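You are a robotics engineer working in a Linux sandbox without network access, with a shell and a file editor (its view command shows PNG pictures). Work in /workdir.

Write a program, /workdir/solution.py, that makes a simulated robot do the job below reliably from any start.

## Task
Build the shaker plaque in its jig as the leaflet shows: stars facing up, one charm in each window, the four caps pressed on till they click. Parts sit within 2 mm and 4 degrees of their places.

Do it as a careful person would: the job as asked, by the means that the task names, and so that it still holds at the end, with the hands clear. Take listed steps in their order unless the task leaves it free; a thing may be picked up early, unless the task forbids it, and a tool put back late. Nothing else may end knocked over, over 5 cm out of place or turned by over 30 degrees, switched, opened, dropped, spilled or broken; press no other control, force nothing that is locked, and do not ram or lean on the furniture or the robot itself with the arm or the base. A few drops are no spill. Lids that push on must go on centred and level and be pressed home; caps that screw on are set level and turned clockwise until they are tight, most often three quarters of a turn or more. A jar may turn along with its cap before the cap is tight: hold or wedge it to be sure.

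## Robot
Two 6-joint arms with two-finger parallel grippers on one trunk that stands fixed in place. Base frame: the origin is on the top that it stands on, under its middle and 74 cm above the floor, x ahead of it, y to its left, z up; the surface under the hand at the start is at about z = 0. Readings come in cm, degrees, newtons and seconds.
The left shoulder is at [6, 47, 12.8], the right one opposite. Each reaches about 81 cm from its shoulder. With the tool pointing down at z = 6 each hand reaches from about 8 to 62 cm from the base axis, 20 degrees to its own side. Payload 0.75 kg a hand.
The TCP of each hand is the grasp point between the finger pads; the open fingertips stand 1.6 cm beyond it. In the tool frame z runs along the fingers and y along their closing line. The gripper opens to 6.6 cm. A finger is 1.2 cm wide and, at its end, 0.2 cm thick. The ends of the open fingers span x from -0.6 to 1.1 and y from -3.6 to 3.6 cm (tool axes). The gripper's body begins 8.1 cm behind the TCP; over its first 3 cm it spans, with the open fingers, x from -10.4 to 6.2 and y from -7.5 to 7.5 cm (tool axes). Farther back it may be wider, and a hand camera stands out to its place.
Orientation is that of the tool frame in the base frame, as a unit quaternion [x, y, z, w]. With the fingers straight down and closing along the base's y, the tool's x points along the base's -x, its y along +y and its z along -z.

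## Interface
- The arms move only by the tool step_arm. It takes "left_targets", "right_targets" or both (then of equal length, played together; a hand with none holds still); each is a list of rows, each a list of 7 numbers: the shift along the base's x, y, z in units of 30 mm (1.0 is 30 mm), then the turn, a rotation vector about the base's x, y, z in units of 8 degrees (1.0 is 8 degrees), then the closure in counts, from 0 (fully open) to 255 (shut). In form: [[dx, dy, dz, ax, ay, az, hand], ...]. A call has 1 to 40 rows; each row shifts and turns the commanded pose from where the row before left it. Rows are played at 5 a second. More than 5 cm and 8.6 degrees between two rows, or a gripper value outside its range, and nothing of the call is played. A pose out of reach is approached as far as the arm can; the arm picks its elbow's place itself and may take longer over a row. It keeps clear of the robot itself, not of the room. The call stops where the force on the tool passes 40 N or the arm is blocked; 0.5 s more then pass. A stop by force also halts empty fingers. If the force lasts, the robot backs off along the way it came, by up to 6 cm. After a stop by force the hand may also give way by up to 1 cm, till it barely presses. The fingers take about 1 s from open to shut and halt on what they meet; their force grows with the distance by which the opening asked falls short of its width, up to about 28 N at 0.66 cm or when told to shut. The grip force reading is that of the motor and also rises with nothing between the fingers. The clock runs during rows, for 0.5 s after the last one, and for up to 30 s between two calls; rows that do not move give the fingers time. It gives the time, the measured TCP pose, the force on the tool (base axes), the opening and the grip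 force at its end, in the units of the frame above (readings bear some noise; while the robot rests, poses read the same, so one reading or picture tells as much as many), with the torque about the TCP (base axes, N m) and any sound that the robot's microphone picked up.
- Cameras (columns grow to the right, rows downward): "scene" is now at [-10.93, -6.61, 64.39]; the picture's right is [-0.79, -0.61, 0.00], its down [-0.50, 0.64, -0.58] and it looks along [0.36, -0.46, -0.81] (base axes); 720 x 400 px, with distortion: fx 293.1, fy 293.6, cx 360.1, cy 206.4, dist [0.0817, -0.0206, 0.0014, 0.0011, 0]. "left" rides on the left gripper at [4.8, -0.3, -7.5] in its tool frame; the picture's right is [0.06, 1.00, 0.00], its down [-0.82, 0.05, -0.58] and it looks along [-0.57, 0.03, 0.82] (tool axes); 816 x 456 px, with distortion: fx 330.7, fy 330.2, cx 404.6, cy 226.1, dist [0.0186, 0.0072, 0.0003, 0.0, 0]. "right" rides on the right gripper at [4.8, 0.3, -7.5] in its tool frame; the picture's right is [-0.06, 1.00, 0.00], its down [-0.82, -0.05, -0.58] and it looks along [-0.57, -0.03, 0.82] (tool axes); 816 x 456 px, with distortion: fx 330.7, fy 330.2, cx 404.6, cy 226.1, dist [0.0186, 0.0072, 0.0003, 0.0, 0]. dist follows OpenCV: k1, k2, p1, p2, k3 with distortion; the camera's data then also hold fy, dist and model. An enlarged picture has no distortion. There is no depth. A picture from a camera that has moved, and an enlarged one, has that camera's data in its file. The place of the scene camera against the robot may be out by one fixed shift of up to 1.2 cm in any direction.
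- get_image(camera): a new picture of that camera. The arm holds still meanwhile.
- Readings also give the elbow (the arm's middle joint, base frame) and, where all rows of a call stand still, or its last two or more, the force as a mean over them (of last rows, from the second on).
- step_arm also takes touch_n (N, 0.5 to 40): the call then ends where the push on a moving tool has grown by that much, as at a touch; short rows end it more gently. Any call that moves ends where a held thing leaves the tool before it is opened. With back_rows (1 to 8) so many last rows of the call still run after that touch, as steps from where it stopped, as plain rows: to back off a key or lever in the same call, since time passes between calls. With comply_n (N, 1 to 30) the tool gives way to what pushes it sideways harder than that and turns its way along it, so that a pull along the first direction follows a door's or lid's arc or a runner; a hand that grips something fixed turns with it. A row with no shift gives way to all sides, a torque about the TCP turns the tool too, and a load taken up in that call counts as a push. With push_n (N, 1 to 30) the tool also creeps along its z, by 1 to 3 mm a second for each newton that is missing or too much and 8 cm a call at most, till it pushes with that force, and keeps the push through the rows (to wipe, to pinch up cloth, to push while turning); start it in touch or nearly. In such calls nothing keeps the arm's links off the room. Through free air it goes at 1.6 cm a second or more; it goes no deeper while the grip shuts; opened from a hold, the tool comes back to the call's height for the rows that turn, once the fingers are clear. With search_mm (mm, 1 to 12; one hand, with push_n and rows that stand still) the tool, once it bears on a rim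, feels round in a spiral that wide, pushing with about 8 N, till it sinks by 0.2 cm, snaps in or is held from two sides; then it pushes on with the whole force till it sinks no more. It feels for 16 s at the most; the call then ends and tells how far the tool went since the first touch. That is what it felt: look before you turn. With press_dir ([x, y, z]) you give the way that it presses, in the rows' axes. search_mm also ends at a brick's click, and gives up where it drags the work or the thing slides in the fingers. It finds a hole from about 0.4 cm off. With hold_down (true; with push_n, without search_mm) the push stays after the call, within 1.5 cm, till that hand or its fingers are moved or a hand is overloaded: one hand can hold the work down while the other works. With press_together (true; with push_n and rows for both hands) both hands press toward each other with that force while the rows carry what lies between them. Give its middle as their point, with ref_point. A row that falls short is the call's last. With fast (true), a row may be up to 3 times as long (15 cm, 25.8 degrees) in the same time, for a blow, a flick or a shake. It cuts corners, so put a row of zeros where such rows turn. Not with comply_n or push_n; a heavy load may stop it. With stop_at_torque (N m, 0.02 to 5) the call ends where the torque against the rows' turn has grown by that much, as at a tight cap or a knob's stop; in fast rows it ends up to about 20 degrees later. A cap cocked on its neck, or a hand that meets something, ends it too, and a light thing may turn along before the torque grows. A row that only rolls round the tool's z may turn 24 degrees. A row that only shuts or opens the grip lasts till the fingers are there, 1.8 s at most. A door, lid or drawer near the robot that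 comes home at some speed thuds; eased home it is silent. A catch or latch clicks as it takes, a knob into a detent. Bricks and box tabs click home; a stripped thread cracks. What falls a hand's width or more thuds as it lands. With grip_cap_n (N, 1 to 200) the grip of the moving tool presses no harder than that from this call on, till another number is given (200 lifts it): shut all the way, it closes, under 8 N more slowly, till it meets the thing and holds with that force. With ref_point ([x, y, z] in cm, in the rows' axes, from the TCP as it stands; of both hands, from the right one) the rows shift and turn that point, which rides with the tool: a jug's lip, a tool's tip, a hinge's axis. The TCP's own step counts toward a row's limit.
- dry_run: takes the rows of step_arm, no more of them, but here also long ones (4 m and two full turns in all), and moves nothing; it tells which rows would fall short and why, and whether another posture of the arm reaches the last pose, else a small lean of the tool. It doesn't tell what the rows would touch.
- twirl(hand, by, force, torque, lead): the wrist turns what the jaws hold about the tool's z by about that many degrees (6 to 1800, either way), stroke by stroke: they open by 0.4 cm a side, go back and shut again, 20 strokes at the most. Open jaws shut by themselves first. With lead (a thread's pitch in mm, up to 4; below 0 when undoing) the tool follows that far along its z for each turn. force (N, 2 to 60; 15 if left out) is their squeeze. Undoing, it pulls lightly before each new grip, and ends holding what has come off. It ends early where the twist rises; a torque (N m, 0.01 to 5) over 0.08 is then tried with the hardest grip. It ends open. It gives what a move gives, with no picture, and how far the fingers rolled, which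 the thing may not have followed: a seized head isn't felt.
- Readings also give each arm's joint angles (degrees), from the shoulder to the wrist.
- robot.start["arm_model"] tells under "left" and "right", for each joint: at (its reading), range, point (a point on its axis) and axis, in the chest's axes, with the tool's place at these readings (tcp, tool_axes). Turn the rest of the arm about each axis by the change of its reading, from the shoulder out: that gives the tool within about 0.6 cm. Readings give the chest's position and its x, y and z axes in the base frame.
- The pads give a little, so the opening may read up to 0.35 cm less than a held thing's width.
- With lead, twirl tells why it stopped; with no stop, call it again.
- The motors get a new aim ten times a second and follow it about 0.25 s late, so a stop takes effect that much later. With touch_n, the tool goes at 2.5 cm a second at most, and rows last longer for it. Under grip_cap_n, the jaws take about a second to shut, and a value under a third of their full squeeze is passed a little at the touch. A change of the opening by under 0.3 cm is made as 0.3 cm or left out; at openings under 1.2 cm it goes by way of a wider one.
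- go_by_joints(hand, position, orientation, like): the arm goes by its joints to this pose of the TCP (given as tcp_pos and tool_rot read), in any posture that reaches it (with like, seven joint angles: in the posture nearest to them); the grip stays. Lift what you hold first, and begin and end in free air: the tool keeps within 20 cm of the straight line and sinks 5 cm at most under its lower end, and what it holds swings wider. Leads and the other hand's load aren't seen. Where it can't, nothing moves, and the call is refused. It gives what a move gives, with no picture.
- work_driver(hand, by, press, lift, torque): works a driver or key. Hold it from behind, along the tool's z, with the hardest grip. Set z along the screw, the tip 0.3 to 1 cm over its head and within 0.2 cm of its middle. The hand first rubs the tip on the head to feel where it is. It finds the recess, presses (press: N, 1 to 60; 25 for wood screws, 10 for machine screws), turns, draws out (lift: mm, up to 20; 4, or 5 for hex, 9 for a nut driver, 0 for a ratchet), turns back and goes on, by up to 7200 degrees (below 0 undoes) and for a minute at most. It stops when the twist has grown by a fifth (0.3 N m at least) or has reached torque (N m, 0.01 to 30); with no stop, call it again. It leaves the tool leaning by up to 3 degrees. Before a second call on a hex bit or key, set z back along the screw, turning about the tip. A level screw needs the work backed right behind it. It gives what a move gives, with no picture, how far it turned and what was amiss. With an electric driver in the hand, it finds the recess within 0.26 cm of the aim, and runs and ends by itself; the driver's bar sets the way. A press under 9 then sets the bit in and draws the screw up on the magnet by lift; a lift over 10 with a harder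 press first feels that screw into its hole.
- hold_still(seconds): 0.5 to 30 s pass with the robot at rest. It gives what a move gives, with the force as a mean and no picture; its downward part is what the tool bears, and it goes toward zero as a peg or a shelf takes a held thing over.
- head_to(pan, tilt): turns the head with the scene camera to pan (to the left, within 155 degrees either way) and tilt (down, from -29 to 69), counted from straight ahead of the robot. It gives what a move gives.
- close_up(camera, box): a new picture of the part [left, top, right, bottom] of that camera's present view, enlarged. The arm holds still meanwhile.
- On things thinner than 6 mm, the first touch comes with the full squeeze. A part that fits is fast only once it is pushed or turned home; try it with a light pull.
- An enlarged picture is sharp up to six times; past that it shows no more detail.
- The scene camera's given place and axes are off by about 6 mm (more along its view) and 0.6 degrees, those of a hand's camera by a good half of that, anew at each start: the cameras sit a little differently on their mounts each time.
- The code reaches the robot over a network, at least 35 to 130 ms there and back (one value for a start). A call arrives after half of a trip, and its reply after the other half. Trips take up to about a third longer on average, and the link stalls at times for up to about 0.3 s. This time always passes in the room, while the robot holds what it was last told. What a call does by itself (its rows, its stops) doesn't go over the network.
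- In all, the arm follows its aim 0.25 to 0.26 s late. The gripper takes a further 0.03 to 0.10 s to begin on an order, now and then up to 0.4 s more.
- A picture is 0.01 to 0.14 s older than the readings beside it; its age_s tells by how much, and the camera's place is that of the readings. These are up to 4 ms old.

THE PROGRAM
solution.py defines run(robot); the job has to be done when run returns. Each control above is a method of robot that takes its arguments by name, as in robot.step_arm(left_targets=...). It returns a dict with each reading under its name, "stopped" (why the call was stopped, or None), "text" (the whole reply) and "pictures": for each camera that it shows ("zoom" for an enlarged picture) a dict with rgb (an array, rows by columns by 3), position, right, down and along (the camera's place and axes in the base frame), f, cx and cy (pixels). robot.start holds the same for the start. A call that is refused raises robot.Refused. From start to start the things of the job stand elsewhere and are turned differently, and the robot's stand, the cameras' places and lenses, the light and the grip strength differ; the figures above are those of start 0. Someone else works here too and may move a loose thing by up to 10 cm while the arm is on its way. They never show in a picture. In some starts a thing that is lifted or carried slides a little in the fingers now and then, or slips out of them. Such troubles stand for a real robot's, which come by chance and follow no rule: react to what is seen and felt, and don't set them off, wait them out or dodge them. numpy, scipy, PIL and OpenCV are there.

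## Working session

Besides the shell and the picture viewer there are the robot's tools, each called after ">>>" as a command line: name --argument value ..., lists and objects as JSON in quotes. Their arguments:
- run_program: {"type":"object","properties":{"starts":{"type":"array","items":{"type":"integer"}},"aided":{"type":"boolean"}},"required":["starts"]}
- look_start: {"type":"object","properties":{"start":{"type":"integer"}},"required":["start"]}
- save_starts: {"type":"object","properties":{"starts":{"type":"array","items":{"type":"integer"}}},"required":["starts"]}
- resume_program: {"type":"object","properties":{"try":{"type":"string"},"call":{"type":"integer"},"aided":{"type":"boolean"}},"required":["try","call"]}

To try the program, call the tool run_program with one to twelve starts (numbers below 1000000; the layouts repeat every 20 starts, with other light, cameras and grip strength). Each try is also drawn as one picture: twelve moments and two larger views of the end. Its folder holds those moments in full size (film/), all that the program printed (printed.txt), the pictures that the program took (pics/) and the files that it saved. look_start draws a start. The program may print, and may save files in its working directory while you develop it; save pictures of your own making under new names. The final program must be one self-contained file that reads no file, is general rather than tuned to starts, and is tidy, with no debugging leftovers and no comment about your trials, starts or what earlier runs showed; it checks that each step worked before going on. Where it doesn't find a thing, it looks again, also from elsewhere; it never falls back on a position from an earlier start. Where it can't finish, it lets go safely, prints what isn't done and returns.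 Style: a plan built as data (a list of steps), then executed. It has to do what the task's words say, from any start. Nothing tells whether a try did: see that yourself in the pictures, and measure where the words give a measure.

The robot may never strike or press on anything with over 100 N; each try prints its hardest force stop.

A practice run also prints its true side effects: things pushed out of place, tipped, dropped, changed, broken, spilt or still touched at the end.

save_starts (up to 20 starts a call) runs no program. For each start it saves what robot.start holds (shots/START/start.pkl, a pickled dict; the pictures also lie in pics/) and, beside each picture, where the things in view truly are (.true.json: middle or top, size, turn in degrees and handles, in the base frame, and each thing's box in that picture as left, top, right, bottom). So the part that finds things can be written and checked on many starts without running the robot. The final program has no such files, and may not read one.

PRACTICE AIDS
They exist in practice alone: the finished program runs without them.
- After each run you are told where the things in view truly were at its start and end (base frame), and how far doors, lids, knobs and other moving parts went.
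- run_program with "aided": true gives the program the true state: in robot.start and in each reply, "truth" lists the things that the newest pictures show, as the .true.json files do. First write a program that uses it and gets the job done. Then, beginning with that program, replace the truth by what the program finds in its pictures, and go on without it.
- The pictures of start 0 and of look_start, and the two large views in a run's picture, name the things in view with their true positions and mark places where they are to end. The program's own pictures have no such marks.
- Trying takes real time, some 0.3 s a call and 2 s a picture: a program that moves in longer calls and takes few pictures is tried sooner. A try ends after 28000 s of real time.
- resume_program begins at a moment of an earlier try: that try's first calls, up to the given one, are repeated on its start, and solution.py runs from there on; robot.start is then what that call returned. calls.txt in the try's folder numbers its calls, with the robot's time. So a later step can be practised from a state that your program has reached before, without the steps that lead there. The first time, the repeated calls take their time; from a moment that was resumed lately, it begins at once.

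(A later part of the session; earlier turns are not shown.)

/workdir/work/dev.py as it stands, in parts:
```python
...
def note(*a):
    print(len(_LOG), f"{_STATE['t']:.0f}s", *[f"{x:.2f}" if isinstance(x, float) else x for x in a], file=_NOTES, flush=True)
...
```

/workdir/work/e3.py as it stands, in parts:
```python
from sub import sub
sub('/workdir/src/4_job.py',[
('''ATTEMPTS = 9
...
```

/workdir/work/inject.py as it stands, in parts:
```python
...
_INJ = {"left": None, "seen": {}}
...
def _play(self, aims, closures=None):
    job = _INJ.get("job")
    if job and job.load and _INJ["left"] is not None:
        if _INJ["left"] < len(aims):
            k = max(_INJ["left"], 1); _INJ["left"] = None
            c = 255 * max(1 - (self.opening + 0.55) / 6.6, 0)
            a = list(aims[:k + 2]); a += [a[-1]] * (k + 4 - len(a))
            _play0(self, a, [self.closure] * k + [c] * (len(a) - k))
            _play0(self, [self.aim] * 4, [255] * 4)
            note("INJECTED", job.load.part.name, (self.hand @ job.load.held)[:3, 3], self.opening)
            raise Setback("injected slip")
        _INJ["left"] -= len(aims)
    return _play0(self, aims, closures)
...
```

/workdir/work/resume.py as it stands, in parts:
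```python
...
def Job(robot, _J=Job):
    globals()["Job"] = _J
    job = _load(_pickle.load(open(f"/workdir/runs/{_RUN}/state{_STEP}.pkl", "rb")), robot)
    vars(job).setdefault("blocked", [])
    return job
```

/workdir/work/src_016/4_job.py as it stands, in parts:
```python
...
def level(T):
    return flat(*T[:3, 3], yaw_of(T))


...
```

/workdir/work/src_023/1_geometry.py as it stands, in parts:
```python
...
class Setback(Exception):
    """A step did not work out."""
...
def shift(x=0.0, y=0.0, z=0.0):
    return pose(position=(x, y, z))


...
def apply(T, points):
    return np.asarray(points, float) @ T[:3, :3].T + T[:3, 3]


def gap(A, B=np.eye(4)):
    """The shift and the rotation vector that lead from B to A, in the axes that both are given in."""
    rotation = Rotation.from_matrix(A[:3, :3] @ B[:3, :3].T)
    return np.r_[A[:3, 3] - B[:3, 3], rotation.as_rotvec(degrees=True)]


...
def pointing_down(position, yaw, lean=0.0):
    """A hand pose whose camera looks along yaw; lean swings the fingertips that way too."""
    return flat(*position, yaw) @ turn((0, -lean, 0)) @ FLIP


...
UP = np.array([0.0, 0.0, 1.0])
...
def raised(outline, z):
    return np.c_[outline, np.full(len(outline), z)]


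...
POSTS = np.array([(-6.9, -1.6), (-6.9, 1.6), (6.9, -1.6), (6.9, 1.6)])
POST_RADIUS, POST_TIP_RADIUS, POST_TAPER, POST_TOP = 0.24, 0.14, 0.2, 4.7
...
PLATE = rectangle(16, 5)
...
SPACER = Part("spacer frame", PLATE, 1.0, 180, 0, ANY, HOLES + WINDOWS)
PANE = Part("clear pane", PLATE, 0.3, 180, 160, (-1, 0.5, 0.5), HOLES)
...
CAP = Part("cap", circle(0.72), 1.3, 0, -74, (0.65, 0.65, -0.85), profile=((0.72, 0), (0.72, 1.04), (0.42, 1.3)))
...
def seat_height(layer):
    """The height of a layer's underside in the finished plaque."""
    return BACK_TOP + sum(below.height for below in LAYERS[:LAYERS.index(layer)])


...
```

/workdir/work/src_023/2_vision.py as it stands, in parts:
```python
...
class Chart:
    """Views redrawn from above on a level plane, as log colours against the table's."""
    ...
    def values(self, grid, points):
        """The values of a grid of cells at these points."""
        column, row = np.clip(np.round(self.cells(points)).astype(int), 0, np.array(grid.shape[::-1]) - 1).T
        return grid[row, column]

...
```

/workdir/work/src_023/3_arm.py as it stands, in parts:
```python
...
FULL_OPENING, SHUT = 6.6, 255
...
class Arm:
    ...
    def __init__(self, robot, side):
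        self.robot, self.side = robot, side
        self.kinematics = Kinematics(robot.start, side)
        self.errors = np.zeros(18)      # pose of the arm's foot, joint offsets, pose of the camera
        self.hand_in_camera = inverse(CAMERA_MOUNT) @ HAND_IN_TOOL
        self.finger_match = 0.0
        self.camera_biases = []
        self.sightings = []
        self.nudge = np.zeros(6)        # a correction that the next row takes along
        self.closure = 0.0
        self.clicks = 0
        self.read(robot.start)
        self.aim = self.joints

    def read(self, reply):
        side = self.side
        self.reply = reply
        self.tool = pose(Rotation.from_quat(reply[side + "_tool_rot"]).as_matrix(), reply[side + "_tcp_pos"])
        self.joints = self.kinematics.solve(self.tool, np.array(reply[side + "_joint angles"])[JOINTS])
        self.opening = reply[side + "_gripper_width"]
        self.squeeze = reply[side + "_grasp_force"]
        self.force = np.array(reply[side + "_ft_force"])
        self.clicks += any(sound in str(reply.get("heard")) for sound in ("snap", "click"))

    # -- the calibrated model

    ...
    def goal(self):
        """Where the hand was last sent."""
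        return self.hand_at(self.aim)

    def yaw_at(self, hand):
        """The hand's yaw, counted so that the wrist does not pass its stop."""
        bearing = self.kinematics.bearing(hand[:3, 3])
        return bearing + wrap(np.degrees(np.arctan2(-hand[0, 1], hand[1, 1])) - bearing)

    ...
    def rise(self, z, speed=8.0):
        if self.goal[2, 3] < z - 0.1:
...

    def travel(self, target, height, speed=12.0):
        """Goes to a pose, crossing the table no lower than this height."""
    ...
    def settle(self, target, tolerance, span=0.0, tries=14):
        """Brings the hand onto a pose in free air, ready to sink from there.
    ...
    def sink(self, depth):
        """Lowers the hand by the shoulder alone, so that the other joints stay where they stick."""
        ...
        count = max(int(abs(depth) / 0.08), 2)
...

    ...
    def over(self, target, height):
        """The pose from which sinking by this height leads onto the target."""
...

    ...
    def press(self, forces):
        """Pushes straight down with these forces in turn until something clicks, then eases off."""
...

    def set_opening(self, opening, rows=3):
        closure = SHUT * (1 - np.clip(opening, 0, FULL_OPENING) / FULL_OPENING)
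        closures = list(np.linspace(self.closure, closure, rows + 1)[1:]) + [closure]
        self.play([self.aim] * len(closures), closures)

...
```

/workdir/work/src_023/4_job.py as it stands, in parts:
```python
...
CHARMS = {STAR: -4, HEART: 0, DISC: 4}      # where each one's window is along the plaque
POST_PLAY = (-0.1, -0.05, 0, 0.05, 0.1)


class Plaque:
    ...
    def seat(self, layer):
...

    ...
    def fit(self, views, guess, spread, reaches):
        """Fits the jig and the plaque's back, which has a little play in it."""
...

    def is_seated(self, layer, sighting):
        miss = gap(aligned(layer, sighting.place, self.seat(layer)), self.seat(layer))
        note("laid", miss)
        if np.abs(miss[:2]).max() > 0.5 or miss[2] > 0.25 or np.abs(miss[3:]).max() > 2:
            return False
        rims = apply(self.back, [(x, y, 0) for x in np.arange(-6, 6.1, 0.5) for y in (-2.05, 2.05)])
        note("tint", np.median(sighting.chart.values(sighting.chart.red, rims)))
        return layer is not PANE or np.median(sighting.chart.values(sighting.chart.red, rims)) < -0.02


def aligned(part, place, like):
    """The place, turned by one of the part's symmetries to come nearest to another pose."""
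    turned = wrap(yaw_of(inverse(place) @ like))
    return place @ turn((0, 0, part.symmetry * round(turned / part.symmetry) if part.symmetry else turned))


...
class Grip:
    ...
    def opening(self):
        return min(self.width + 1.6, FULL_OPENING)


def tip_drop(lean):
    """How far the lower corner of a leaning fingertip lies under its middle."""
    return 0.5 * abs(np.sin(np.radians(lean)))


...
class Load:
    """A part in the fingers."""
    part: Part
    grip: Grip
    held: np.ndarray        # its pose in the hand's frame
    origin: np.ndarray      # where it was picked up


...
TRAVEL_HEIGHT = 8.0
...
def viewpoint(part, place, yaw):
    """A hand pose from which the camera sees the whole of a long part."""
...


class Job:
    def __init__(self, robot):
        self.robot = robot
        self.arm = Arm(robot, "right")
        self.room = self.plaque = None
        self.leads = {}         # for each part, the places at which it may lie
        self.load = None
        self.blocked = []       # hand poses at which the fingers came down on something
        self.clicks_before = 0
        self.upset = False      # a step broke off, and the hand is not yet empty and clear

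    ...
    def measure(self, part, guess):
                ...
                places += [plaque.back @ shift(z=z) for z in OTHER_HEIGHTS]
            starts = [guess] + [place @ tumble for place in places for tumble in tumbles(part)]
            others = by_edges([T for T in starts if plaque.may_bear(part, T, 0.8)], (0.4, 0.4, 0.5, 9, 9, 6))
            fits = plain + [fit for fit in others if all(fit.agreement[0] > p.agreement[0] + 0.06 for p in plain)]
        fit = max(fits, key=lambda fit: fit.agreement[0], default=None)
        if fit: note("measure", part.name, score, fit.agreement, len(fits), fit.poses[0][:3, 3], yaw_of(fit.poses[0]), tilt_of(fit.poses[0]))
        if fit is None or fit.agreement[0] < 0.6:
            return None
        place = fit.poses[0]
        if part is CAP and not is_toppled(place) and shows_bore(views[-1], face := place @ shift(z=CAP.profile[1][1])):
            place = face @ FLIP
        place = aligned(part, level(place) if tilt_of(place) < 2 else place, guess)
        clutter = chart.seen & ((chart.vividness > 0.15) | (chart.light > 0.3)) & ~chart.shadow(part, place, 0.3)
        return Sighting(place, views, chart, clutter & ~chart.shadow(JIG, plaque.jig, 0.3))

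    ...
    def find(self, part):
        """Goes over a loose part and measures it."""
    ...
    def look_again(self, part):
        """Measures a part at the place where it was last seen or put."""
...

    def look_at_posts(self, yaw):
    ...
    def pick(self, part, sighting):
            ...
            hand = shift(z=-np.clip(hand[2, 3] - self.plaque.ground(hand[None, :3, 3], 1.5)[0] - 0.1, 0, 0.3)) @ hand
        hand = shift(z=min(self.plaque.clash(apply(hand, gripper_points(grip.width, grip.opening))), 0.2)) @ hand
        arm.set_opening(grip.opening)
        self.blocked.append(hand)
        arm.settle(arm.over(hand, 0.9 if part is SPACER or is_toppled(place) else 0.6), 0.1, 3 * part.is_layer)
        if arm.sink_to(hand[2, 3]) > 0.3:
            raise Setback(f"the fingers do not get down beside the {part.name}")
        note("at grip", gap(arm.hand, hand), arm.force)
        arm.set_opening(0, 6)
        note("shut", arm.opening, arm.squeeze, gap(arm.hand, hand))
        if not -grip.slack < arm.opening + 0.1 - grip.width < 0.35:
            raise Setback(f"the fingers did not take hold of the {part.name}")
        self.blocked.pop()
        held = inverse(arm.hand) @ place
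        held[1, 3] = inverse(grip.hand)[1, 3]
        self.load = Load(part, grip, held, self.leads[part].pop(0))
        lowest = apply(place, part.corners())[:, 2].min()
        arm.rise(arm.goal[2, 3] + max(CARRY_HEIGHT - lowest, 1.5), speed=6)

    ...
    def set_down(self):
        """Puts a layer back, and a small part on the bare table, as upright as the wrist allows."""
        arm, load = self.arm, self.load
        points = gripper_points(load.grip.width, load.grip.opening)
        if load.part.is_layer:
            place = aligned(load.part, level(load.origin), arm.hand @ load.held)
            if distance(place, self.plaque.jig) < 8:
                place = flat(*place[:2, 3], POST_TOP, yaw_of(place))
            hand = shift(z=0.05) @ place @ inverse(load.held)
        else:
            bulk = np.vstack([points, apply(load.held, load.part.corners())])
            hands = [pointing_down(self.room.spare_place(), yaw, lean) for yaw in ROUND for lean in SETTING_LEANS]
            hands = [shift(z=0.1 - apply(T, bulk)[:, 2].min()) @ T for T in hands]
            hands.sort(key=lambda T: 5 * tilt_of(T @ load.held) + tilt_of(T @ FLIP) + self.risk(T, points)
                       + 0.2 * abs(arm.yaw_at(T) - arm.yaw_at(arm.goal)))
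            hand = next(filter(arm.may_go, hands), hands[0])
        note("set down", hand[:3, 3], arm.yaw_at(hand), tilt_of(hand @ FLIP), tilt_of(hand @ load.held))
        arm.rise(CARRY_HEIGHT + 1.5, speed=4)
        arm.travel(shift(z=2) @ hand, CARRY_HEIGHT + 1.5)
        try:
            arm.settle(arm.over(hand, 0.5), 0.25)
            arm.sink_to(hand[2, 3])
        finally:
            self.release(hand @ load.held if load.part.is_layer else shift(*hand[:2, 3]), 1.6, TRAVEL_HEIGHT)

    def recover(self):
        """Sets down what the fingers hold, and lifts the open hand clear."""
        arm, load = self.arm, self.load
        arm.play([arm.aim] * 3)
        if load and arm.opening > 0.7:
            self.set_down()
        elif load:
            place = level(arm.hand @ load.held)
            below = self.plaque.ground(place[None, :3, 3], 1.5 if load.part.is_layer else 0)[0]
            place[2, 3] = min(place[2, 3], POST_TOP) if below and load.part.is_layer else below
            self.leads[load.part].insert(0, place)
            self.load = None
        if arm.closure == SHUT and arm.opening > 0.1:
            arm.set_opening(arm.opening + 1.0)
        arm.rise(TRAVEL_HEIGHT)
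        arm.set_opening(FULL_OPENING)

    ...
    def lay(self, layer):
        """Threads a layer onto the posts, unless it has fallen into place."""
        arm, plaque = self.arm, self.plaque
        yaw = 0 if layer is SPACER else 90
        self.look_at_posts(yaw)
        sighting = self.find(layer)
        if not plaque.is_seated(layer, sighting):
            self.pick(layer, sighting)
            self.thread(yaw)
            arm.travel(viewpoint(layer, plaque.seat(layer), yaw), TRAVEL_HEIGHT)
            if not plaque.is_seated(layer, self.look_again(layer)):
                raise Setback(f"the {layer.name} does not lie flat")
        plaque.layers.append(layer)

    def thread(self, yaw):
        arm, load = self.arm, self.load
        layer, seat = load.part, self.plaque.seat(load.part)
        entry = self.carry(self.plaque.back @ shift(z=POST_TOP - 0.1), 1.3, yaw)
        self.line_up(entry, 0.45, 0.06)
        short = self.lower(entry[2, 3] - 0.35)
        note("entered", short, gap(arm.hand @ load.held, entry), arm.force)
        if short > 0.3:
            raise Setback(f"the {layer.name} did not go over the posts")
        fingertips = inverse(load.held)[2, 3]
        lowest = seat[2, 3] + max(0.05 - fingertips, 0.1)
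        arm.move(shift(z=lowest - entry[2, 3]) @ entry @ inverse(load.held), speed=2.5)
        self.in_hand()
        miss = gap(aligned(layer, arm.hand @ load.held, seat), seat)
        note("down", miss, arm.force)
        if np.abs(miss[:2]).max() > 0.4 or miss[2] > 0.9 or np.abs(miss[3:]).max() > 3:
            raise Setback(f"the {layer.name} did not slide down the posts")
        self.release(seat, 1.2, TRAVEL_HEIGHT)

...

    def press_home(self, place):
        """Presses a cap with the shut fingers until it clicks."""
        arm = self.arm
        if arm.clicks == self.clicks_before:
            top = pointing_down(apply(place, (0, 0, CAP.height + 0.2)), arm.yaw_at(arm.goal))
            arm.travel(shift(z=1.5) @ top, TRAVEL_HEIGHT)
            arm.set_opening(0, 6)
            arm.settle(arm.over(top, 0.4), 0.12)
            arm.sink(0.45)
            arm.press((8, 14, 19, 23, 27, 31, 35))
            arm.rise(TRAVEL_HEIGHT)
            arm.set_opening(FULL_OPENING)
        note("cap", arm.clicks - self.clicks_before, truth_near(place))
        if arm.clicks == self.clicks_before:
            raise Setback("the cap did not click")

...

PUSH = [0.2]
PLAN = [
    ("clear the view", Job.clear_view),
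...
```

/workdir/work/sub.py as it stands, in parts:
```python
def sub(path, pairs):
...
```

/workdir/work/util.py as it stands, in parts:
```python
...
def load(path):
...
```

```bash
cd /workdir && cat > work/e24.py <<'EOF'
import sys; sys.path.insert(0,'work')
from sub import sub
sub('src/3_arm.py',[
('''        self.clicks = 0
        self.read(robot.start)''','''        self.clicks = self.slips = 0
        self.read(robot.start)'''),
('''for sound in ("snap", "click"))
''','''for sound in ("snap", "click"))
        self.slips += "left the tool" in str(reply.get("stopped"))
'''),
])
sub('src/4_job.py',[
# seated test
(('    def is_seated(self, layer, sighting):','        rims = apply(self.back'),
'''    def over_posts(self, layer, place):
        """Whether the posts go through a layer's holes."""
        miss = gap(aligned(layer, place, self.seat(layer)), self.seat(layer))
        note("laid", miss, apply(place, raised(PLATE, 0))[:, 2].max() - seat_height(layer))
        return (np.abs(miss[:2]).max() < 0.5 and abs(miss[5]) < 2
                and apply(place, raised(POSTS, 0))[:, 2].max() < POST_TOP - 0.2)

    def is_seated(self, layer, sighting):
        highest = apply(sighting.place, raised(PLATE, 0))[:, 2].max()
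        if not self.over_posts(layer, sighting.place) or highest > seat_height(layer) + 0.3:
            return False
'''),
('''        return min(self.width + 1.6, FULL_OPENING)
''','''        return min(self.width + 1.6, FULL_OPENING)

    @property
    def clenched(self):
        """The widest opening that gives the full squeeze, so that the fingers stop short after a slip."""
        return self.width - self.slack - 0.55
'''),
('''    origin: np.ndarray      # where it was picked up
''','''    slips_before: int
'''),
('''        self.load = None
        self.blocked = []''','''        self.homes = {}         # for each part, where it was first picked up
        self.load = None
        self.blocked = []'''),
('''        arm.set_opening(0, 6)
        note("shut"''','''        arm.set_opening(grip.clenched, 6)
        note("shut"'''),
('''        self.load = Load(part, grip, held, self.leads[part].pop(0))
''','''        self.load = Load(part, grip, held, arm.slips)
        self.homes.setdefault(part, self.leads[part].pop(0))
'''),
(('''            place = aligned(load.part, level(load.origin)''','''            hand = shift(z=0.05)'''),
'''            place = aligned(load.part, level(self.homes[load.part]), arm.hand @ load.held)
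'''),
('''        if load and arm.opening > 0.7:''','''        if load and arm.slips == load.slips_before and arm.opening > load.grip.clenched + 0.25:'''),
('''        if arm.closure == SHUT and arm.opening > 0.1:''','''        if arm.opening > arm.asked_opening + 0.2:'''),
(('''        sighting = self.find(layer)
        if not plaque.is_seated''','''    def thread('''),
'''        sighting = self.find(layer)
        if not plaque.is_seated(layer, sighting) and not (layer in self.homes and self.flatten(layer, sighting, yaw)):
            self.pick(layer, self.find(layer) if self.arm.goal[2, 3] < 0 else sighting)
        plaque.layers.append(layer)

'''),
])
EOF
grep -n "def lay" -A16 src/4_job.py | head -20
```

```text
582:    def lay(self, layer):
583-        """Threads a layer onto the posts, unless it has fallen into place."""
584-        arm, plaque = self.arm, self.plaque
585-        yaw = 0 if layer is SPACER else 90
586-        self.look_at_posts(yaw)
587-        sighting = self.find(layer)
588-        if not plaque.is_seated(layer, sighting):
589-            self.pick(layer, sighting)
590-            self.thread(yaw)
591-            arm.travel(viewpoint(layer, plaque.seat(layer), yaw), TRAVEL_HEIGHT)
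592-            if not plaque.is_seated(layer, self.look_again(layer)):
593-                raise Setback(f"the {layer.name} does not lie flat")
594-        plaque.layers.append(layer)
595-
596-    def thread(self, yaw):
597-        arm, load = self.arm, self.load
598-        layer, seat = load.part, self.plaque.seat(load.part)
```

```bash
cd /workdir && cat > work/e24.py <<'EOF'
import sys; sys.path.insert(0,'work')
from sub import sub
sub('src/3_arm.py',[
('''        self.clicks = 0
        self.read(robot.start)''','''        self.clicks = self.slips = 0
        self.read(robot.start)'''),
('''for sound in ("snap", "click"))
''','''for sound in ("snap", "click"))
        self.slips += "left the tool" in str(reply.get("stopped"))
'''),
('''    def set_opening(self, opening, rows=3):''','''    def is_pinching(self):
        """Whether something keeps the fingers from closing as far as they were told."""
        return self.opening > FULL_OPENING * (1 - self.closure / SHUT) + 0.25

    def set_opening(self, opening, rows=3):'''),
])
sub('src/4_job.py',[
(('    def is_seated(self, layer, sighting):','def aligned('),
'''    def is_on_posts(self, layer, place):
        miss = gap(aligned(layer, place, self.seat(layer)), self.seat(layer))
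        note("laid", miss, apply(place, raised(PLATE, 0))[:, 2].max() - seat_height(layer))
        highest_hole = apply(place, raised(POSTS, 0))[:, 2].max()
        return np.abs(miss[:2]).max() < 0.5 and abs(miss[5]) < 2 and highest_hole < POST_TOP - 0.2

    def is_seated(self, layer, place):
        highest_corner = apply(place, raised(PLATE, 0))[:, 2].max()
        return self.is_on_posts(layer, place) and highest_corner < seat_height(layer) + 0.3

    def shows_pane(self, view):
        """Whether the spacer's white rim has the pane's tint; their edges look the same."""
        chart = Chart([view], self.back[:2, 3] - 9, self.back[:2, 3] + 9, self.top, 6)
        note("tint", np.median(chart.values(chart.red, apply(self.back, RIM))))
        return np.median(chart.values(chart.red, apply(self.back, RIM))) < -0.02


'''),
('''POST_PLAY = (-0.1, -0.05, 0, 0.05, 0.1)
''','''POST_PLAY = (-0.1, -0.05, 0, 0.05, 0.1)
RIM = np.array([(x, y, 0) for x in np.arange(-4.5, 4.6, 0.5) for y in (-2.05, 2.05)])     # solid in every layer
'''),
('''        place = fit.poses[0]
        if part is CAP and not is_toppled''','''        place = fit.poses[0]
        if part is PANE and plaque.is_seated(PANE, place) and not plaque.shows_pane(wide):
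            return None
        if part is CAP and not is_toppled'''),
('''        return min(self.width + 1.6, FULL_OPENING)
''','''        return min(self.width + 1.6, FULL_OPENING)

    @property
    def clenched(self):
        """The widest opening that gives the full squeeze, so that the fingers stop short after a slip."""
        return self.width - self.slack - 0.55
'''),
('''    origin: np.ndarray      # where it was picked up
''','''    slips_before: int
'''),
('''        self.load = None
        self.blocked = []''','''        self.homes = {}         # for each part, where it was first picked up
        self.load = None
        self.blocked = []'''),
('''        arm.set_opening(0, 6)
        note("shut"''','''        arm.set_opening(grip.clenched, 6)
        note("shut"'''),
('''        self.load = Load(part, grip, held, self.leads[part].pop(0))
''','''        self.load = Load(part, grip, held, arm.slips)
        self.homes.setdefault(part, self.leads[part].pop(0))
'''),
(('''            place = aligned(load.part, level(load.origin)''','''            hand = shift(z=0.05)'''),
'''            place = aligned(load.part, level(self.homes[load.part]), arm.hand @ load.held)
'''),
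('''        if load and arm.opening > 0.7:''','''        if load and arm.slips == load.slips_before and arm.is_pinching():'''),
('''        if arm.closure == SHUT and arm.opening > 0.1:''','''        if arm.is_pinching():'''),
('''    def recover(self):''','''    def push_down(self, point, forces):
        """Presses on a point with the shut fingertips."""
        arm = self.arm
        hand = pointing_down(point + 0.2 * UP, arm.yaw_at(arm.goal))
        arm.travel(shift(z=1.5) @ hand, TRAVEL_HEIGHT)
        arm.set_opening(0, 6)
        arm.settle(arm.over(hand, 0.4), 0.12)
        arm.sink(0.45)
        arm.press(forces)
        arm.rise(TRAVEL_HEIGHT)
        arm.set_opening(FULL_OPENING)

    def recover(self):'''),
(('''    def lay(self, layer):''','''    def thread('''),
'''    def lay(self, layer):
        """Threads a layer onto the posts, and presses it down if it hangs on them."""
        plaque = self.plaque
        yaw = 0 if layer is SPACER else 90

        def inspect():
            self.arm.travel(viewpoint(layer, plaque.seat(layer), yaw), TRAVEL_HEIGHT)
            return self.look_again(layer).place

        self.look_at_posts(yaw)
        sighting = self.find(layer)
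        place = sighting.place
        if not plaque.is_on_posts(layer, place):
            self.pick(layer, sighting)
            self.thread(yaw)
            place = inspect()
        if plaque.is_on_posts(layer, place) and not plaque.is_seated(layer, place):
            self.push_down(max(apply(place, RIM + layer.height * UP), key=lambda point: point[2]), (5, 10, 14))
            place = inspect()
        if not plaque.is_seated(layer, place):
            raise Setback(f"the {layer.name} does not lie flat on the posts")
        plaque.layers.append(layer)

'''),
(('''    def press_home(self, place):''','''        note("cap", arm.clicks'''),
'''    def press_home(self, place):
        """Presses a cap firmly from above, and harder for as long as it has not clicked."""
        arm = self.arm
        harder = (27, 31, 35) if arm.clicks == self.clicks_before else ()
        self.push_down(apply(place, (0, 0, CAP.height)), (8, 14, 19, 23, *harder))
'''),
('''PUSH[0]''','0.2'),
('''PUSH = [0.2]
''',''),
])
sub('work/inject.py',[
('''            k = max(_INJ["left"], 1); _INJ["left"] = None
''','''            k = max(_INJ["left"], 1); _INJ["left"] = None; c0 = self.closure
'''),
('[255] * 4)','[c0] * 4); self.slips += 1'),
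])
sub('work/resume.py',[('''    vars(job).setdefault("blocked", [])
''','''    vars(job).setdefault("blocked", []); vars(job).setdefault("homes", {}); vars(job.arm).setdefault("slips", 0)
''')])
EOF
python work/e24.py && ./build.sh dev inject && grep -n "=====" runs/023_start56/notes.txt | tail -5; grep -n "=====" runs/023_start42/notes.txt | head -14; grep -h "STOPPED" runs/023*/notes.txt | cut -c1-200 | head -4
```

```text
1920 lines
155:239 388s ===== 10 lay teal front frame t 388.50
175:271 437s ===== 11 cap_post 0 t 437.20
205:315 514s ===== 12 cap_post 1 t 513.60
233:363 586s ===== 13 cap_post 2 t 586.10
263:407 670s ===== 14 cap_post 3 t 670.00
2:0 0s ===== 0 clear_view t 0
3:1 2s ===== 1 survey t 2.30
12:7 4s ===== 2 calibrate t 3.60
21:21 35s ===== 3 lay starry board t 34.70
43:55 95s ===== 4 lay spacer frame t 94.70
64:91 151s ===== 5 put_in star charm t 151.00
89:131 219s ===== 6 put_in heart charm t 218.80
108:162 266s ===== 7 put_in disc charm t 266.00
126:192 310s ===== 8 check_charms t 310.20
130:201 316s ===== 9 lay clear pane t 315.80
153:238 391s ===== 9 lay clear pane t 391.10
183:290 471s ===== 9 lay clear pane t 470.80
204:325 534s ===== 9 lay clear pane t 533.50
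271:419 713s ===== 9 lay clear pane t 713.00
228 366s STOPPED stopped in row 14 (right hand): the held thing left the tool; the commanded pose is now the measured one
79 140s STOPPED stopped in row 5 (right hand): the held thing left the tool; the commanded pose is now the measured one
230 377s STOPPED stopped in row 8 (right hand): the held thing left the tool; the commanded pose is now the measured one
300 474s STOPPED stopped in row 7 (right hand): the held thing left the tool; the commanded pose is now the measured one
```

>>> run_program --starts '[1004,1018,1009,42,56,60,61,63,65,66]' --aided true

```text
start 1004: the program ran to its end; ended at 1446 s after 859 calls; force stops 0; side effects: none; picture: runs/024_start1004/film.png
truly, at the start (base frame, cm): starry backing board middle [38.9, -23.2, 1.6], turned -90.0 degrees; thick spacer frame middle [20.9, -43.7, 1.9], turned -90.0 degrees; clear pane middle [29.0, -43.2, 1.6], turned -90.0 degrees; teal front frame middle [38.9, -43.7, 1.6], turned -90.0 degrees; yellow star charm middle [19.0, -19.3, 0.5], turned 57.0 degrees; red heart charm middle [30.0, -9.3, 0.5], turned -120.0 degrees; pink disc charm middle [41.4, -2.7, 0.5], turned 47.0 degrees; brass press cap middle [32.5, -1.8, 0.7], turned 172.0 degrees; brass press cap middle [37.4, -9.3, 0.7], turned 152.0 degrees; brass press cap middle [21.0, -13.7, 0.7], turned -74.0 degrees; brass press cap middle [14.8, -34.9, 0.7], turned -104.0 degrees; keeper bar middle [38.9, 49.8, 0.5], turned -90.0 degrees; orange dotty washi roll middle [29.9, 44.3, 0.8], turned 127.0 degrees; teal dotty washi roll middle [29.9, 52.3, 0.8], turned -122.0 degrees; plaque back middle [27.9, -23.2, 2.8], turned -90.0 degrees; washi stand leaflet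 middle [58.3, 29.8, 13.3], turned -90.0 degrees
truly, at the end (base frame, cm): starry backing board middle [27.9, -23.3, 2.2], turned -90.0 degrees; thick spacer frame middle [27.9, -23.3, 2.8], turned -90.0 degrees; clear pane middle [27.8, -23.4, 3.5], turned -90.0 degrees; teal front frame middle [27.8, -23.4, 3.8], turned -90.0 degrees; yellow star charm middle [27.8, -19.2, 2.8], turned 55.0 degrees; red heart charm middle [27.9, -23.3, 2.8], turned -90.0 degrees; pink disc charm middle [27.8, -27.3, 2.8], turned 47.0 degrees; brass press cap middle [29.5, -30.2, 4.7], turned -166.0 degrees; brass press cap middle [26.3, -30.2, 4.7], turned 118.0 degrees; brass press cap middle [29.4, -16.4, 4.7], turned -59.0 degrees; brass press cap middle [26.2, -16.4, 4.7], turned 158.0 degrees; keeper bar middle [38.9, 49.8, 0.5], turned -90.0 degrees; orange dotty washi roll middle [29.9, 44.3, 0.8], turned 127.0 degrees; teal dotty washi roll middle [29.9, 52.3, 0.8], turned -122.0 degrees; washi stand leaflet middle [58.3, 29.8, 13.3], turned -90.0 degrees; green dotty washi roll middle [21.9, 44.3, 0.8], turned -159.0 degrees
Setback: injected slip
Setback: injected slip
Setback: the cap has moved
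Setback: the cap did not stay on the post
Setback: injected slip
Setback: the cap is not where it should be
Setback: the cap is not where it should be
Setback: the cap is not where it should be
Setback: the cap is not where it should be
Setback: the cap is not where it should be
Setback: the cap is not where it should be
Setback: injected slip
The plaque is built.

start 1018: the program ran to its end; ended at 956 s after 557 calls; force stops 0; side effects: none; picture: runs/024_start1018/film.png
truly, at the start (base frame, cm): starry backing board middle [38.6, -23.4, 1.6], turned -85.0 degrees; thick spacer frame middle [20.9, -43.8, 1.9], turned -90.0 degrees; clear pane middle [30.2, -43.3, 1.6], turned -93.0 degrees; teal front frame middle [39.5, -43.8, 1.6], turned -94.0 degrees; yellow star charm middle [8.3, -18.6, 0.5], turned -58.0 degrees; red heart charm middle [25.4, -6.4, 0.5], turned -61.0 degrees; pink disc charm middle [35.4, 6.5, 0.5], turned 95.0 degrees; brass press cap middle [32.9, -9.1, 0.7], turned -105.0 degrees; brass press cap middle [11.5, -28.2, 0.7], turned 141.0 degrees; brass press cap middle [12.1, -11.9, 0.7], turned 32.0 degrees; brass press cap middle [44.4, -24.5, 0.7], turned -48.0 degrees; keeper bar middle [38.9, 49.7, 0.5], turned -90.0 degrees; orange dotty washi roll middle [29.9, 44.3, 0.8], turned 127.0 degrees; washi stand leaflet middle [58.3, 29.8, 13.3], turned -90.0 degrees; green dotty washi roll middle [21.9, 44.3, 0.8], turned -159.0 degrees; iron stand base middle [28.9, 29.7, 5.1], turned -90.0 degrees
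truly, at the end (base frame, cm): starry backing board middle [27.9, -23.2, 2.2], turned -90.0 degrees; thick spacer frame middle [27.8, -23.2, 2.8], turned -90.0 degrees; clear pane middle [27.9, -23.3, 3.5], turned -90.0 degrees; teal front frame middle [27.8, -23.3, 3.8], turned -90.0 degrees; yellow star charm middle [27.9, -19.3, 2.8], turned -90.0 degrees; red heart charm middle [27.7, -23.3, 2.8], turned -90.0 degrees; pink disc charm middle [27.8, -27.4, 2.8], turned 92.0 degrees; brass press cap middle [29.5, -16.4, 4.7], turned -90.0 degrees; brass press cap middle [26.2, -30.2, 4.7], turned 124.0 degrees; brass press cap middle [29.4, -30.2, 4.7], turned 30.0 degrees; brass press cap middle [26.3, -16.4, 4.7], turned -52.0 degrees; keeper bar middle [38.9, 49.7, 0.5], turned -90.0 degrees; orange dotty washi roll middle [29.9, 44.3, 0.8], turned 127.0 degrees; teal dotty washi roll middle [29.9, 52.2, 0.8], turned -122.0 degrees; washi stand leaflet middle [58.3, 29.8, 13.3], turned -90.0 degrees; green dotty washi roll middle [21.9, 44.3, 0.8], turned -159.0 degrees
Setback: injected slip
Setback: injected slip
Setback: injected slip
Setback: injected slip
The plaque is built.

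start 1009: the program ran to its end; ended at 1171 s after 679 calls; force stops 0; side effects: none; picture: runs/024_start1009/film.png
truly, at the start (base frame, cm): starry backing board middle [38.9, -23.2, 1.6], turned -90.0 degrees; thick spacer frame middle [20.9, -43.8, 1.9], turned -90.0 degrees; clear pane middle [30.7, -43.5, 1.6], turned -89.0 degrees; teal front frame middle [38.9, -43.8, 1.6], turned -90.0 degrees; yellow star charm middle [36.4, -8.0, 0.5], turned 59.0 degrees; red heart charm middle [24.5, 0.0, 0.5], turned -92.0 degrees; pink disc charm middle [32.8, -2.7, 0.5], turned 29.0 degrees; brass press cap middle [13.1, -8.1, 0.7], turned -56.0 degrees; brass press cap middle [17.5, -21.4, 0.7], turned -127.0 degrees; brass press cap middle [23.9, -9.7, 0.7], turned -64.0 degrees; brass press cap middle [31.9, -7.5, 0.7], turned -20.0 degrees; keeper bar middle [38.9, 49.7, 0.5], turned -90.0 degrees; orange dotty washi roll middle [29.9, 44.3, 0.8], turned 127.0 degrees; teal dotty washi roll middle [29.9, 52.2, 0.8], turned -122.0 degrees; shaker plaque leaflet middle [56.8, -28.9, 13.3], turned -91.0 degrees; plaque back middle [27.9, -23.2, 2.8], turned -90.0 degrees
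truly, at the end (base frame, cm): starry backing board middle [27.8, -23.3, 2.2], turned -90.0 degrees; thick spacer frame middle [27.8, -23.2, 2.8], turned -90.0 degrees; clear pane middle [27.9, -23.3, 3.5], turned -90.0 degrees; teal front frame middle [27.9, -23.3, 3.8], turned -90.0 degrees; yellow star charm middle [27.7, -19.1, 2.8], turned 55.0 degrees; red heart charm middle [27.9, -23.4, 2.8], turned -91.0 degrees; pink disc charm middle [27.7, -27.3, 2.8], turned 27.0 degrees; brass press cap middle [26.2, -30.2, 4.7], turned -56.0 degrees; brass press cap middle [26.2, -16.4, 4.7], turned -133.0 degrees; brass press cap middle [29.4, -30.2, 4.7], turned 35.0 degrees; brass press cap middle [29.4, -16.4, 4.7], turned -20.0 degrees; keeper bar middle [38.9, 49.7, 0.5], turned -90.0 degrees; orange dotty washi roll middle [29.9, 44.3, 0.8], turned 127.0 degrees; teal dotty washi roll middle [29.9, 52.2, 0.8], turned -122.0 degrees; washi stand leaflet middle [58.3, 29.8, 13.3], turned -90.0 degrees; green dotty washi roll middle [21.9, 44.3, 0.8], turned -159.0 degrees
Setback: injected slip
Setback: the hand did not line up
Setback: injected slip
Setback: injected slip
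Setback: injected slip
The plaque is built.

start 42: the program ran to its end; ended at 829 s after 508 calls; force stops 0; side effects: none; picture: runs/024_start42/film.png
truly, at the start (base frame, cm): starry backing board middle [38.9, -23.2, 1.6], turned -90.0 degrees; thick spacer frame middle [20.9, -43.8, 1.9], turned -90.0 degrees; clear pane middle [29.9, -43.7, 1.6], turned -90.0 degrees; teal front frame middle [38.9, -43.8, 1.6], turned -90.0 degrees; yellow star charm middle [10.7, -24.3, 0.5], turned 39.0 degrees; red heart charm middle [10.6, -7.3, 0.5], turned -80.0 degrees; pink disc charm middle [3.1, -17.3, 0.5], turned -138.0 degrees; brass press cap middle [11.8, -18.6, 0.7], turned 8.0 degrees; brass press cap middle [41.0, -0.4, 0.7], turned -76.0 degrees; brass press cap middle [35.1, -9.9, 0.7], turned -35.0 degrees; brass press cap middle [20.6, -22.0, 0.7], turned -6.0 degrees; shaker plaque leaflet middle [54.9, -39.4, 13.3], turned -85.0 degrees; keeper bar middle [38.9, 49.7, 0.5], turned -90.0 degrees; orange dotty washi roll middle [29.9, 44.3, 0.8], turned 127.0 degrees; teal dotty washi roll middle [29.9, 52.2, 0.8], turned -122.0 degrees; washi stand leaflet middle [58.3, 29.8, 13.3], turned -90.0 degrees
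truly, at the end (base frame, cm): starry backing board middle [27.9, -23.3, 2.2], turned -90.0 degrees; thick spacer frame middle [27.9, -23.2, 2.8], turned -90.0 degrees; clear pane middle [27.9, -23.2, 3.5], turned -90.0 degrees; teal front frame middle [27.9, -23.2, 3.8], turned -90.0 degrees; yellow star charm middle [27.8, -19.2, 2.8], turned 54.0 degrees; red heart charm middle [27.9, -23.2, 2.8], turned -90.0 degrees; pink disc charm middle [27.8, -27.2, 2.8], turned -138.0 degrees; brass press cap middle [26.2, -30.2, 4.7], turned 6.0 degrees; brass press cap middle [29.4, -30.2, 4.7], turned -76.0 degrees; brass press cap middle [29.4, -16.4, 4.7], turned -34.0 degrees; brass press cap middle [26.2, -16.4, 4.7], turned -8.0 degrees; keeper bar middle [38.9, 49.7, 0.5], turned -90.0 degrees; orange dotty washi roll middle [29.9, 44.3, 0.8], turned 127.0 degrees; teal dotty washi roll middle [29.9, 52.2, 0.8], turned -122.0 degrees; washi stand leaflet middle [58.3, 29.8, 13.3], turned -90.0 degrees; green dotty washi roll middle [21.9, 44.3, 0.8], turned -159.0 degrees
The plaque is built.

start 56: the program ran to its end; ended at 835 s after 498 calls; force stops 0; side effects: none; picture: runs/024_start56/film.png
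truly, at the start (base frame, cm): starry backing board middle [38.9, -23.2, 1.6], turned -90.0 degrees; thick spacer frame middle [20.9, -43.8, 1.9], turned -90.0 degrees; clear pane middle [29.6, -44.1, 1.6], turned -93.0 degrees; teal front frame middle [38.9, -43.8, 1.6], turned -90.0 degrees; yellow star charm middle [6.6, -17.7, 0.5], turned 141.0 degrees; red heart charm middle [20.5, -13.1, 0.5], turned -84.0 degrees; pink disc charm middle [34.8, -0.6, 0.5], turned -67.0 degrees; brass press cap middle [35.6, -12.0, 0.7], turned -136.0 degrees; brass press cap middle [32.8, -32.1, 0.7], turned 71.0 degrees; brass press cap middle [6.7, -12.6, 0.7], turned 145.0 degrees; brass press cap middle [17.4, -18.5, 0.7], turned 66.0 degrees; keeper bar middle [38.9, 49.7, 0.5], turned -90.0 degrees; orange dotty washi roll middle [29.9, 44.3, 0.8], turned 127.0 degrees; plaque back middle [27.9, -23.2, 2.8], turned -90.0 degrees; washi stand leaflet middle [58.3, 29.8, 13.3], turned -90.0 degrees; iron stand base middle [28.9, 29.7, 5.1], turned -90.0 degrees
truly, at the end (base frame, cm): starry backing board middle [27.9, -23.3, 2.2], turned -90.0 degrees; thick spacer frame middle [27.9, -23.2, 2.8], turned -90.0 degrees; clear pane middle [27.9, -23.4, 3.5], turned -90.0 degrees; teal front frame middle [27.9, -23.2, 3.8], turned -90.0 degrees; yellow star charm middle [27.7, -19.3, 2.8], turned 126.0 degrees; red heart charm middle [27.9, -23.2, 2.8], turned -90.0 degrees; pink disc charm middle [27.9, -27.2, 2.8], turned -67.0 degrees; brass press cap middle [26.2, -16.4, 4.8], turned -136.0 degrees; brass press cap middle [29.4, -30.2, 4.7], turned 72.0 degrees; brass press cap middle [26.2, -30.2, 4.7], turned 144.0 degrees; brass press cap middle [29.4,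 -16.4, 4.7], turned 65.0 degrees; keeper bar middle [38.9, 49.7, 0.5], turned -90.0 degrees; orange dotty washi roll middle [29.9, 44.3, 0.8], turned 127.0 degrees; teal dotty washi roll middle [29.9, 52.2, 0.8], turned -122.0 degrees; washi stand leaflet middle [58.3, 29.8, 13.3], turned -90.0 degrees; green dotty washi roll middle [21.9, 44.3, 0.8], turned -159.0 degrees
The plaque is built.

start 60: the program ran to its end; ended at 796 s after 490 calls; force stops 0; side effects: none; picture: runs/024_start60/film.png
truly, at the start (base frame, cm): starry backing board middle [38.2, -23.7, 1.6], turned -93.0 degrees; thick spacer frame middle [20.9, -43.7, 1.9], turned -90.0 degrees; clear pane middle [30.2, -43.4, 1.6], turned -95.0 degrees; teal front frame middle [39.2, -43.5, 1.6], turned -86.0 degrees; yellow star charm middle [44.6, -19.6, 0.5], turned -59.0 degrees; red heart charm middle [18.5, -8.8, 0.5], turned -78.0 degrees; pink disc charm middle [35.9, -10.8, 0.5], turned 73.0 degrees; brass press cap middle [40.2, -12.4, 0.7], turned -60.0 degrees; brass press cap middle [19.6, -29.6, 0.7], turned 78.0 degrees; brass press cap middle [34.1, -6.2, 0.7], turned 103.0 degrees; brass press cap middle [26.2, -1.0, 0.7], turned 68.0 degrees; keeper bar middle [38.9, 49.8, 0.5], turned -90.0 degrees; orange dotty washi roll middle [29.9, 44.3, 0.8], turned 127.0 degrees; teal dotty washi roll middle [29.9, 52.3, 0.8], turned -122.0 degrees; green dotty washi roll middle [21.9, 44.3, 0.8], turned -159.0 degrees; washi stand leaflet middle [58.3, 29.8, 13.3], turned -90.0 degrees
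truly, at the end (base frame, cm): starry backing board middle [27.8, -23.3, 2.2], turned -90.0 degrees; thick spacer frame middle [27.8, -23.3, 2.8], turned -90.0 degrees; clear pane middle [27.8, -23.3, 3.5], turned -90.0 degrees; teal front frame middle [27.8, -23.3, 3.8], turned -90.0 degrees; yellow star charm middle [28.1, -19.3, 2.8], turned -91.0 degrees; red heart charm middle [28.0, -23.2, 2.8], turned -90.0 degrees; pink disc charm middle [28.0, -27.2, 2.8], turned 73.0 degrees; brass press cap middle [26.2, -16.4, 4.7], turned -59.0 degrees; brass press cap middle [29.4, -16.4, 4.7], turned 76.0 degrees; brass press cap middle [26.3, -30.2, 4.7], turned 104.0 degrees; brass press cap middle [29.5, -30.2, 4.7], turned 71.0 degrees; keeper bar middle [38.9, 49.8, 0.5], turned -90.0 degrees; orange dotty washi roll middle [29.9, 44.3, 0.8], turned 127.0 degrees; teal dotty washi roll middle [29.9, 52.3, 0.8], turned -122.0 degrees; green dotty washi roll middle [21.9, 44.3, 0.8], turned -159.0 degrees; washi stand leaflet middle [58.3, 29.8, 13.3], turned -90.0 degrees
The plaque is built.

start 61: the program ran to its end; ended at 853 s after 520 calls; force stops 0; side effects: none; picture: runs/024_start61/film.png
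truly, at the start (base frame, cm): starry backing board middle [38.0, -23.6, 1.6], turned -89.0 degrees; thick spacer frame middle [20.9, -43.7, 1.9], turned -90.0 degrees; clear pane middle [29.5, -43.6, 1.6], turned -97.0 degrees; teal front frame middle [38.2, -43.3, 1.6], turned -88.0 degrees; yellow star charm middle [45.4, -2.7, 0.5], turned 159.0 degrees; red heart charm middle [18.8, -3.2, 0.5], turned -54.0 degrees; pink disc charm middle [43.8, -8.5, 0.5], turned -138.0 degrees; brass press cap middle [35.6, -7.1, 0.7], turned -50.0 degrees; brass press cap middle [30.7, -2.9, 0.7], turned -56.0 degrees; brass press cap middle [39.5, -13.2, 0.7], turned 105.0 degrees; brass press cap middle [4.2, -19.8, 0.7], turned 99.0 degrees; keeper bar middle [38.9, 49.8, 0.5], turned -90.0 degrees; orange dotty washi roll middle [29.9, 44.3, 0.8], turned 127.0 degrees; teal dotty washi roll middle [29.9, 52.3, 0.8], turned -122.0 degrees; green dotty washi roll middle [21.9, 44.3, 0.8], turned -159.0 degrees; washi stand leaflet middle [58.3, 29.8, 13.3], turned -90.0 degrees
truly, at the end (base frame, cm): starry backing board middle [27.9, -23.2, 2.2], turned -90.0 degrees; thick spacer frame middle [27.9, -23.2, 2.8], turned -90.0 degrees; clear pane middle [27.9, -23.2, 3.5], turned -90.0 degrees; teal front frame middle [27.9, -23.2, 3.8], turned -90.0 degrees; yellow star charm middle [27.7, -19.4, 2.8], turned 125.0 degrees; red heart charm middle [27.9, -23.2, 2.8], turned -90.0 degrees; pink disc charm middle [27.9, -27.3, 2.8], turned -140.0 degrees; brass press cap middle [29.5, -16.4, 4.7], turned -49.0 degrees; brass press cap middle [26.3, -30.2, 4.7], turned -56.0 degrees; brass press cap middle [26.3, -16.4, 4.7], turned 107.0 degrees; brass press cap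 middle [29.5, -30.2, 4.7], turned 97.0 degrees; keeper bar middle [38.9, 49.8, 0.5], turned -90.0 degrees; orange dotty washi roll middle [29.9, 44.3, 0.8], turned 127.0 degrees; teal dotty washi roll middle [29.9, 52.3, 0.8], turned -122.0 degrees; green dotty washi roll middle [21.9, 44.3, 0.8], turned -159.0 degrees; washi stand leaflet middle [58.3, 29.8, 13.3], turned -90.0 degrees
Setback: the disc charm is not where it should be
The plaque is built.

start 63: the program ran to its end; ended at 860 s after 557 calls; force stops 0; side effects: none; picture: runs/024_start63/film.png
truly, at the start (base frame, cm): starry backing board middle [38.5, -23.7, 1.6], turned -90.0 degrees; thick spacer frame middle [20.9, -43.7, 1.9], turned -90.0 degrees; clear pane middle [29.9, -43.5, 1.6], turned -91.0 degrees; teal front frame middle [38.1, -43.8, 1.6], turned -92.0 degrees; yellow star charm middle [29.6, 1.3, 0.5], turned 115.0 degrees; red heart charm middle [24.1, 1.8, 0.5], turned -116.0 degrees; pink disc charm middle [12.3, -20.9, 0.5], turned -107.0 degrees; brass press cap middle [19.3, -31.2, 0.7], turned -27.0 degrees; brass press cap middle [29.0, -7.9, 0.7], turned -161.0 degrees; brass press cap middle [34.2, -8.4, 0.7], turned 138.0 degrees; brass press cap middle [20.4, -20.0, 0.7], turned 81.0 degrees; keeper bar middle [38.9, 49.8, 0.5], turned -90.0 degrees; orange dotty washi roll middle [29.9, 44.3, 0.8], turned 127.0 degrees; washi stand leaflet middle [58.3, 29.8, 13.3], turned -90.0 degrees; iron stand base middle [28.9, 29.8, 5.1], turned -90.0 degrees; wooden spindle middle [39.9, 20.8, 3.7], turned 90.0 degrees
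truly, at the end (base frame, cm): starry backing board middle [27.9, -23.2, 2.2], turned -90.0 degrees; thick spacer frame middle [27.9, -23.2, 2.8], turned -90.0 degrees; clear pane middle [27.9, -23.3, 3.5], turned -90.0 degrees; teal front frame middle [27.9, -23.4, 3.8], turned -90.0 degrees; yellow star charm middle [27.8, -19.4, 2.8], turned 126.0 degrees; red heart charm middle [27.9, -23.4, 2.8], turned -90.0 degrees; pink disc charm middle [27.8, -27.4, 2.8], turned -113.0 degrees; brass press cap middle [26.2, -16.4, 4.7], turned -28.0 degrees; brass press cap middle [26.3, -30.2, 4.7], turned -162.0 degrees; brass press cap middle [29.5, -30.2, 4.7], turned 137.0 degrees; brass press cap middle [29.4, -16.4, 4.7], turned 76.0 degrees; keeper bar middle [38.9, 49.8, 0.5], turned -90.0 degrees; orange dotty washi roll middle [29.9, 44.3, 0.8], turned 127.0 degrees; teal dotty washi roll middle [29.9, 52.3, 0.8], turned -122.0 degrees; green dotty washi roll middle [21.9, 44.3, 0.8], turned -159.0 degrees; washi stand leaflet middle [58.3, 29.8, 13.3], turned -90.0 degrees
Setback: the arm stopped: stopped in row 6 (right hand): the held thing left the tool; the commanded pose is now the measured one
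Setback: the disc charm is not where it should be
The plaque is built.

start 65: the program ran to its end; ended at 804 s after 527 calls; force stops 0; side effects: none; picture: runs/024_start65/film.png
truly, at the start (base frame, cm): starry backing board middle [39.2, -23.2, 1.6], turned -83.0 degrees; thick spacer frame middle [20.9, -43.7, 1.9], turned -90.0 degrees; clear pane middle [29.8, -44.1, 1.6], turned -93.0 degrees; teal front frame middle [39.7, -44.2, 1.6], turned -92.0 degrees; yellow star charm middle [38.7, -10.9, 0.5], turned -28.0 degrees; red heart charm middle [19.0, -4.4, 0.5], turned -120.0 degrees; pink disc charm middle [15.0, -32.1, 0.5], turned -120.0 degrees; brass press cap middle [19.7, -24.0, 0.7], turned 117.0 degrees; brass press cap middle [13.4, -16.1, 0.7], turned -62.0 degrees; brass press cap middle [33.6, -11.0, 0.7], turned -50.0 degrees; brass press cap middle [25.2, 1.9, 0.7], turned -76.0 degrees; keeper bar middle [38.9, 49.8, 0.5], turned -90.0 degrees; washi stand leaflet middle [58.3, 29.8, 13.3], turned -90.0 degrees; iron stand base middle [28.9, 29.8, 5.1], turned -90.0 degrees; wooden spindle middle [39.9, 20.8, 3.7], turned 90.0 degrees; shaker plaque leaflet middle [57.4, -33.0, 13.3], turned -87.0 degrees
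truly, at the end (base frame, cm): starry backing board middle [27.9, -23.3, 2.2], turned -90.0 degrees; thick spacer frame middle [27.9, -23.3, 2.8], turned -90.0 degrees; clear pane middle [27.9, -23.2, 3.5], turned -90.0 degrees; teal front frame middle [27.9, -23.2, 3.8], turned -90.0 degrees; yellow star charm middle [28.0, -19.1, 2.8], turned -18.0 degrees; red heart charm middle [27.8, -23.2, 2.8], turned -90.0 degrees; pink disc charm middle [27.9, -27.3, 2.8], turned -122.0 degrees; brass press cap middle [29.4, -16.4, 4.7], turned 116.0 degrees; brass press cap middle [26.3, -30.2, 4.7], turned -64.0 degrees; brass press cap middle [26.2, -16.4, 4.7], turned -51.0 degrees; brass press cap middle [29.5, -30.2, 4.7], turned -80.0 degrees; keeper bar middle [38.9, 49.8, 0.5], turned -90.0 degrees; orange dotty washi roll middle [29.9, 44.3, 0.8], turned 127.0 degrees; teal dotty washi roll middle [29.9, 52.3, 0.8], turned -122.0 degrees; green dotty washi roll middle [21.9, 44.3, 0.8], turned -159.0 degrees; washi stand leaflet middle [58.3, 29.8, 13.3], turned -90.0 degrees
Setback: the arm stopped: stopped in row 5 (right hand): the held thing left the tool; the commanded pose is now the measured one
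Setback: the disc charm is not where it should be
The plaque is built.

start 66: the program ran to its end; ended at 774 s after 484 calls; force stops 0; side effects: none; picture: runs/024_start66/film.png
truly, at the start (base frame, cm): starry backing board middle [38.0, -24.0, 1.6], turned -92.0 degrees; thick spacer frame middle [20.9, -43.7, 1.9], turned -90.0 degrees; clear pane middle [29.9, -44.0, 1.6], turned -86.0 degrees; teal front frame middle [39.4, -43.6, 1.6], turned -96.0 degrees; yellow star charm middle [30.7, -6.2, 0.5], turned 8.0 degrees; red heart charm middle [9.8, -5.6, 0.5], turned -93.0 degrees; pink disc charm middle [6.9, -19.9, 0.5], turned -177.0 degrees; brass press cap middle [36.9, -11.7, 0.7], turned 146.0 degrees; brass press cap middle [24.2, -2.4, 0.7], turned 5.0 degrees; brass press cap middle [16.1, 10.5, 0.7], turned -34.0 degrees; brass press cap middle [15.3, -23.8, 0.7], turned -18.0 degrees; keeper bar middle [38.9, 49.8, 0.5], turned -90.0 degrees; orange dotty washi roll middle [29.9, 44.3, 0.8], turned 127.0 degrees; teal dotty washi roll middle [29.9, 52.3, 0.8], turned -122.0 degrees; green dotty washi roll middle [21.9, 44.3, 0.8], turned -159.0 degrees; washi stand leaflet middle [58.3, 29.8, 13.3], turned -90.0 degrees
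truly, at the end (base frame, cm): starry backing board middle [27.9, -23.2, 2.2], turned -90.0 degrees; thick spacer frame middle [27.9, -23.2, 2.8], turned -90.0 degrees; clear pane middle [27.8, -23.2, 3.5], turned -89.0 degrees; teal front frame middle [27.8, -23.2, 3.8], turned -90.0 degrees; yellow star charm middle [27.9, -19.2, 2.8], turned -18.0 degrees; red heart charm middle [28.0, -23.2, 2.8], turned -90.0 degrees; pink disc charm middle [27.9, -27.4, 2.8], turned -177.0 degrees; brass press cap middle [29.4, -16.4, 4.7], turned 145.0 degrees; brass press cap middle [26.3, -30.2, 4.7], turned 2.0 degrees; brass press cap middle [29.5, -30.2, 4.7], turned -35.0 degrees; brass press cap middle [26.2, -16.4, 4.7], turned -19.0 degrees; keeper bar middle [38.9, 49.8, 0.5], turned -90.0 degrees; orange dotty washi roll middle [29.9, 44.3, 0.8], turned 127.0 degrees; teal dotty washi roll middle [29.9, 52.3, 0.8], turned -122.0 degrees; green dotty washi roll middle [21.9, 44.3, 0.8], turned -159.0 degrees; washi stand leaflet middle [58.3, 29.8, 13.3], turned -90.0 degrees
The plaque is built.
```

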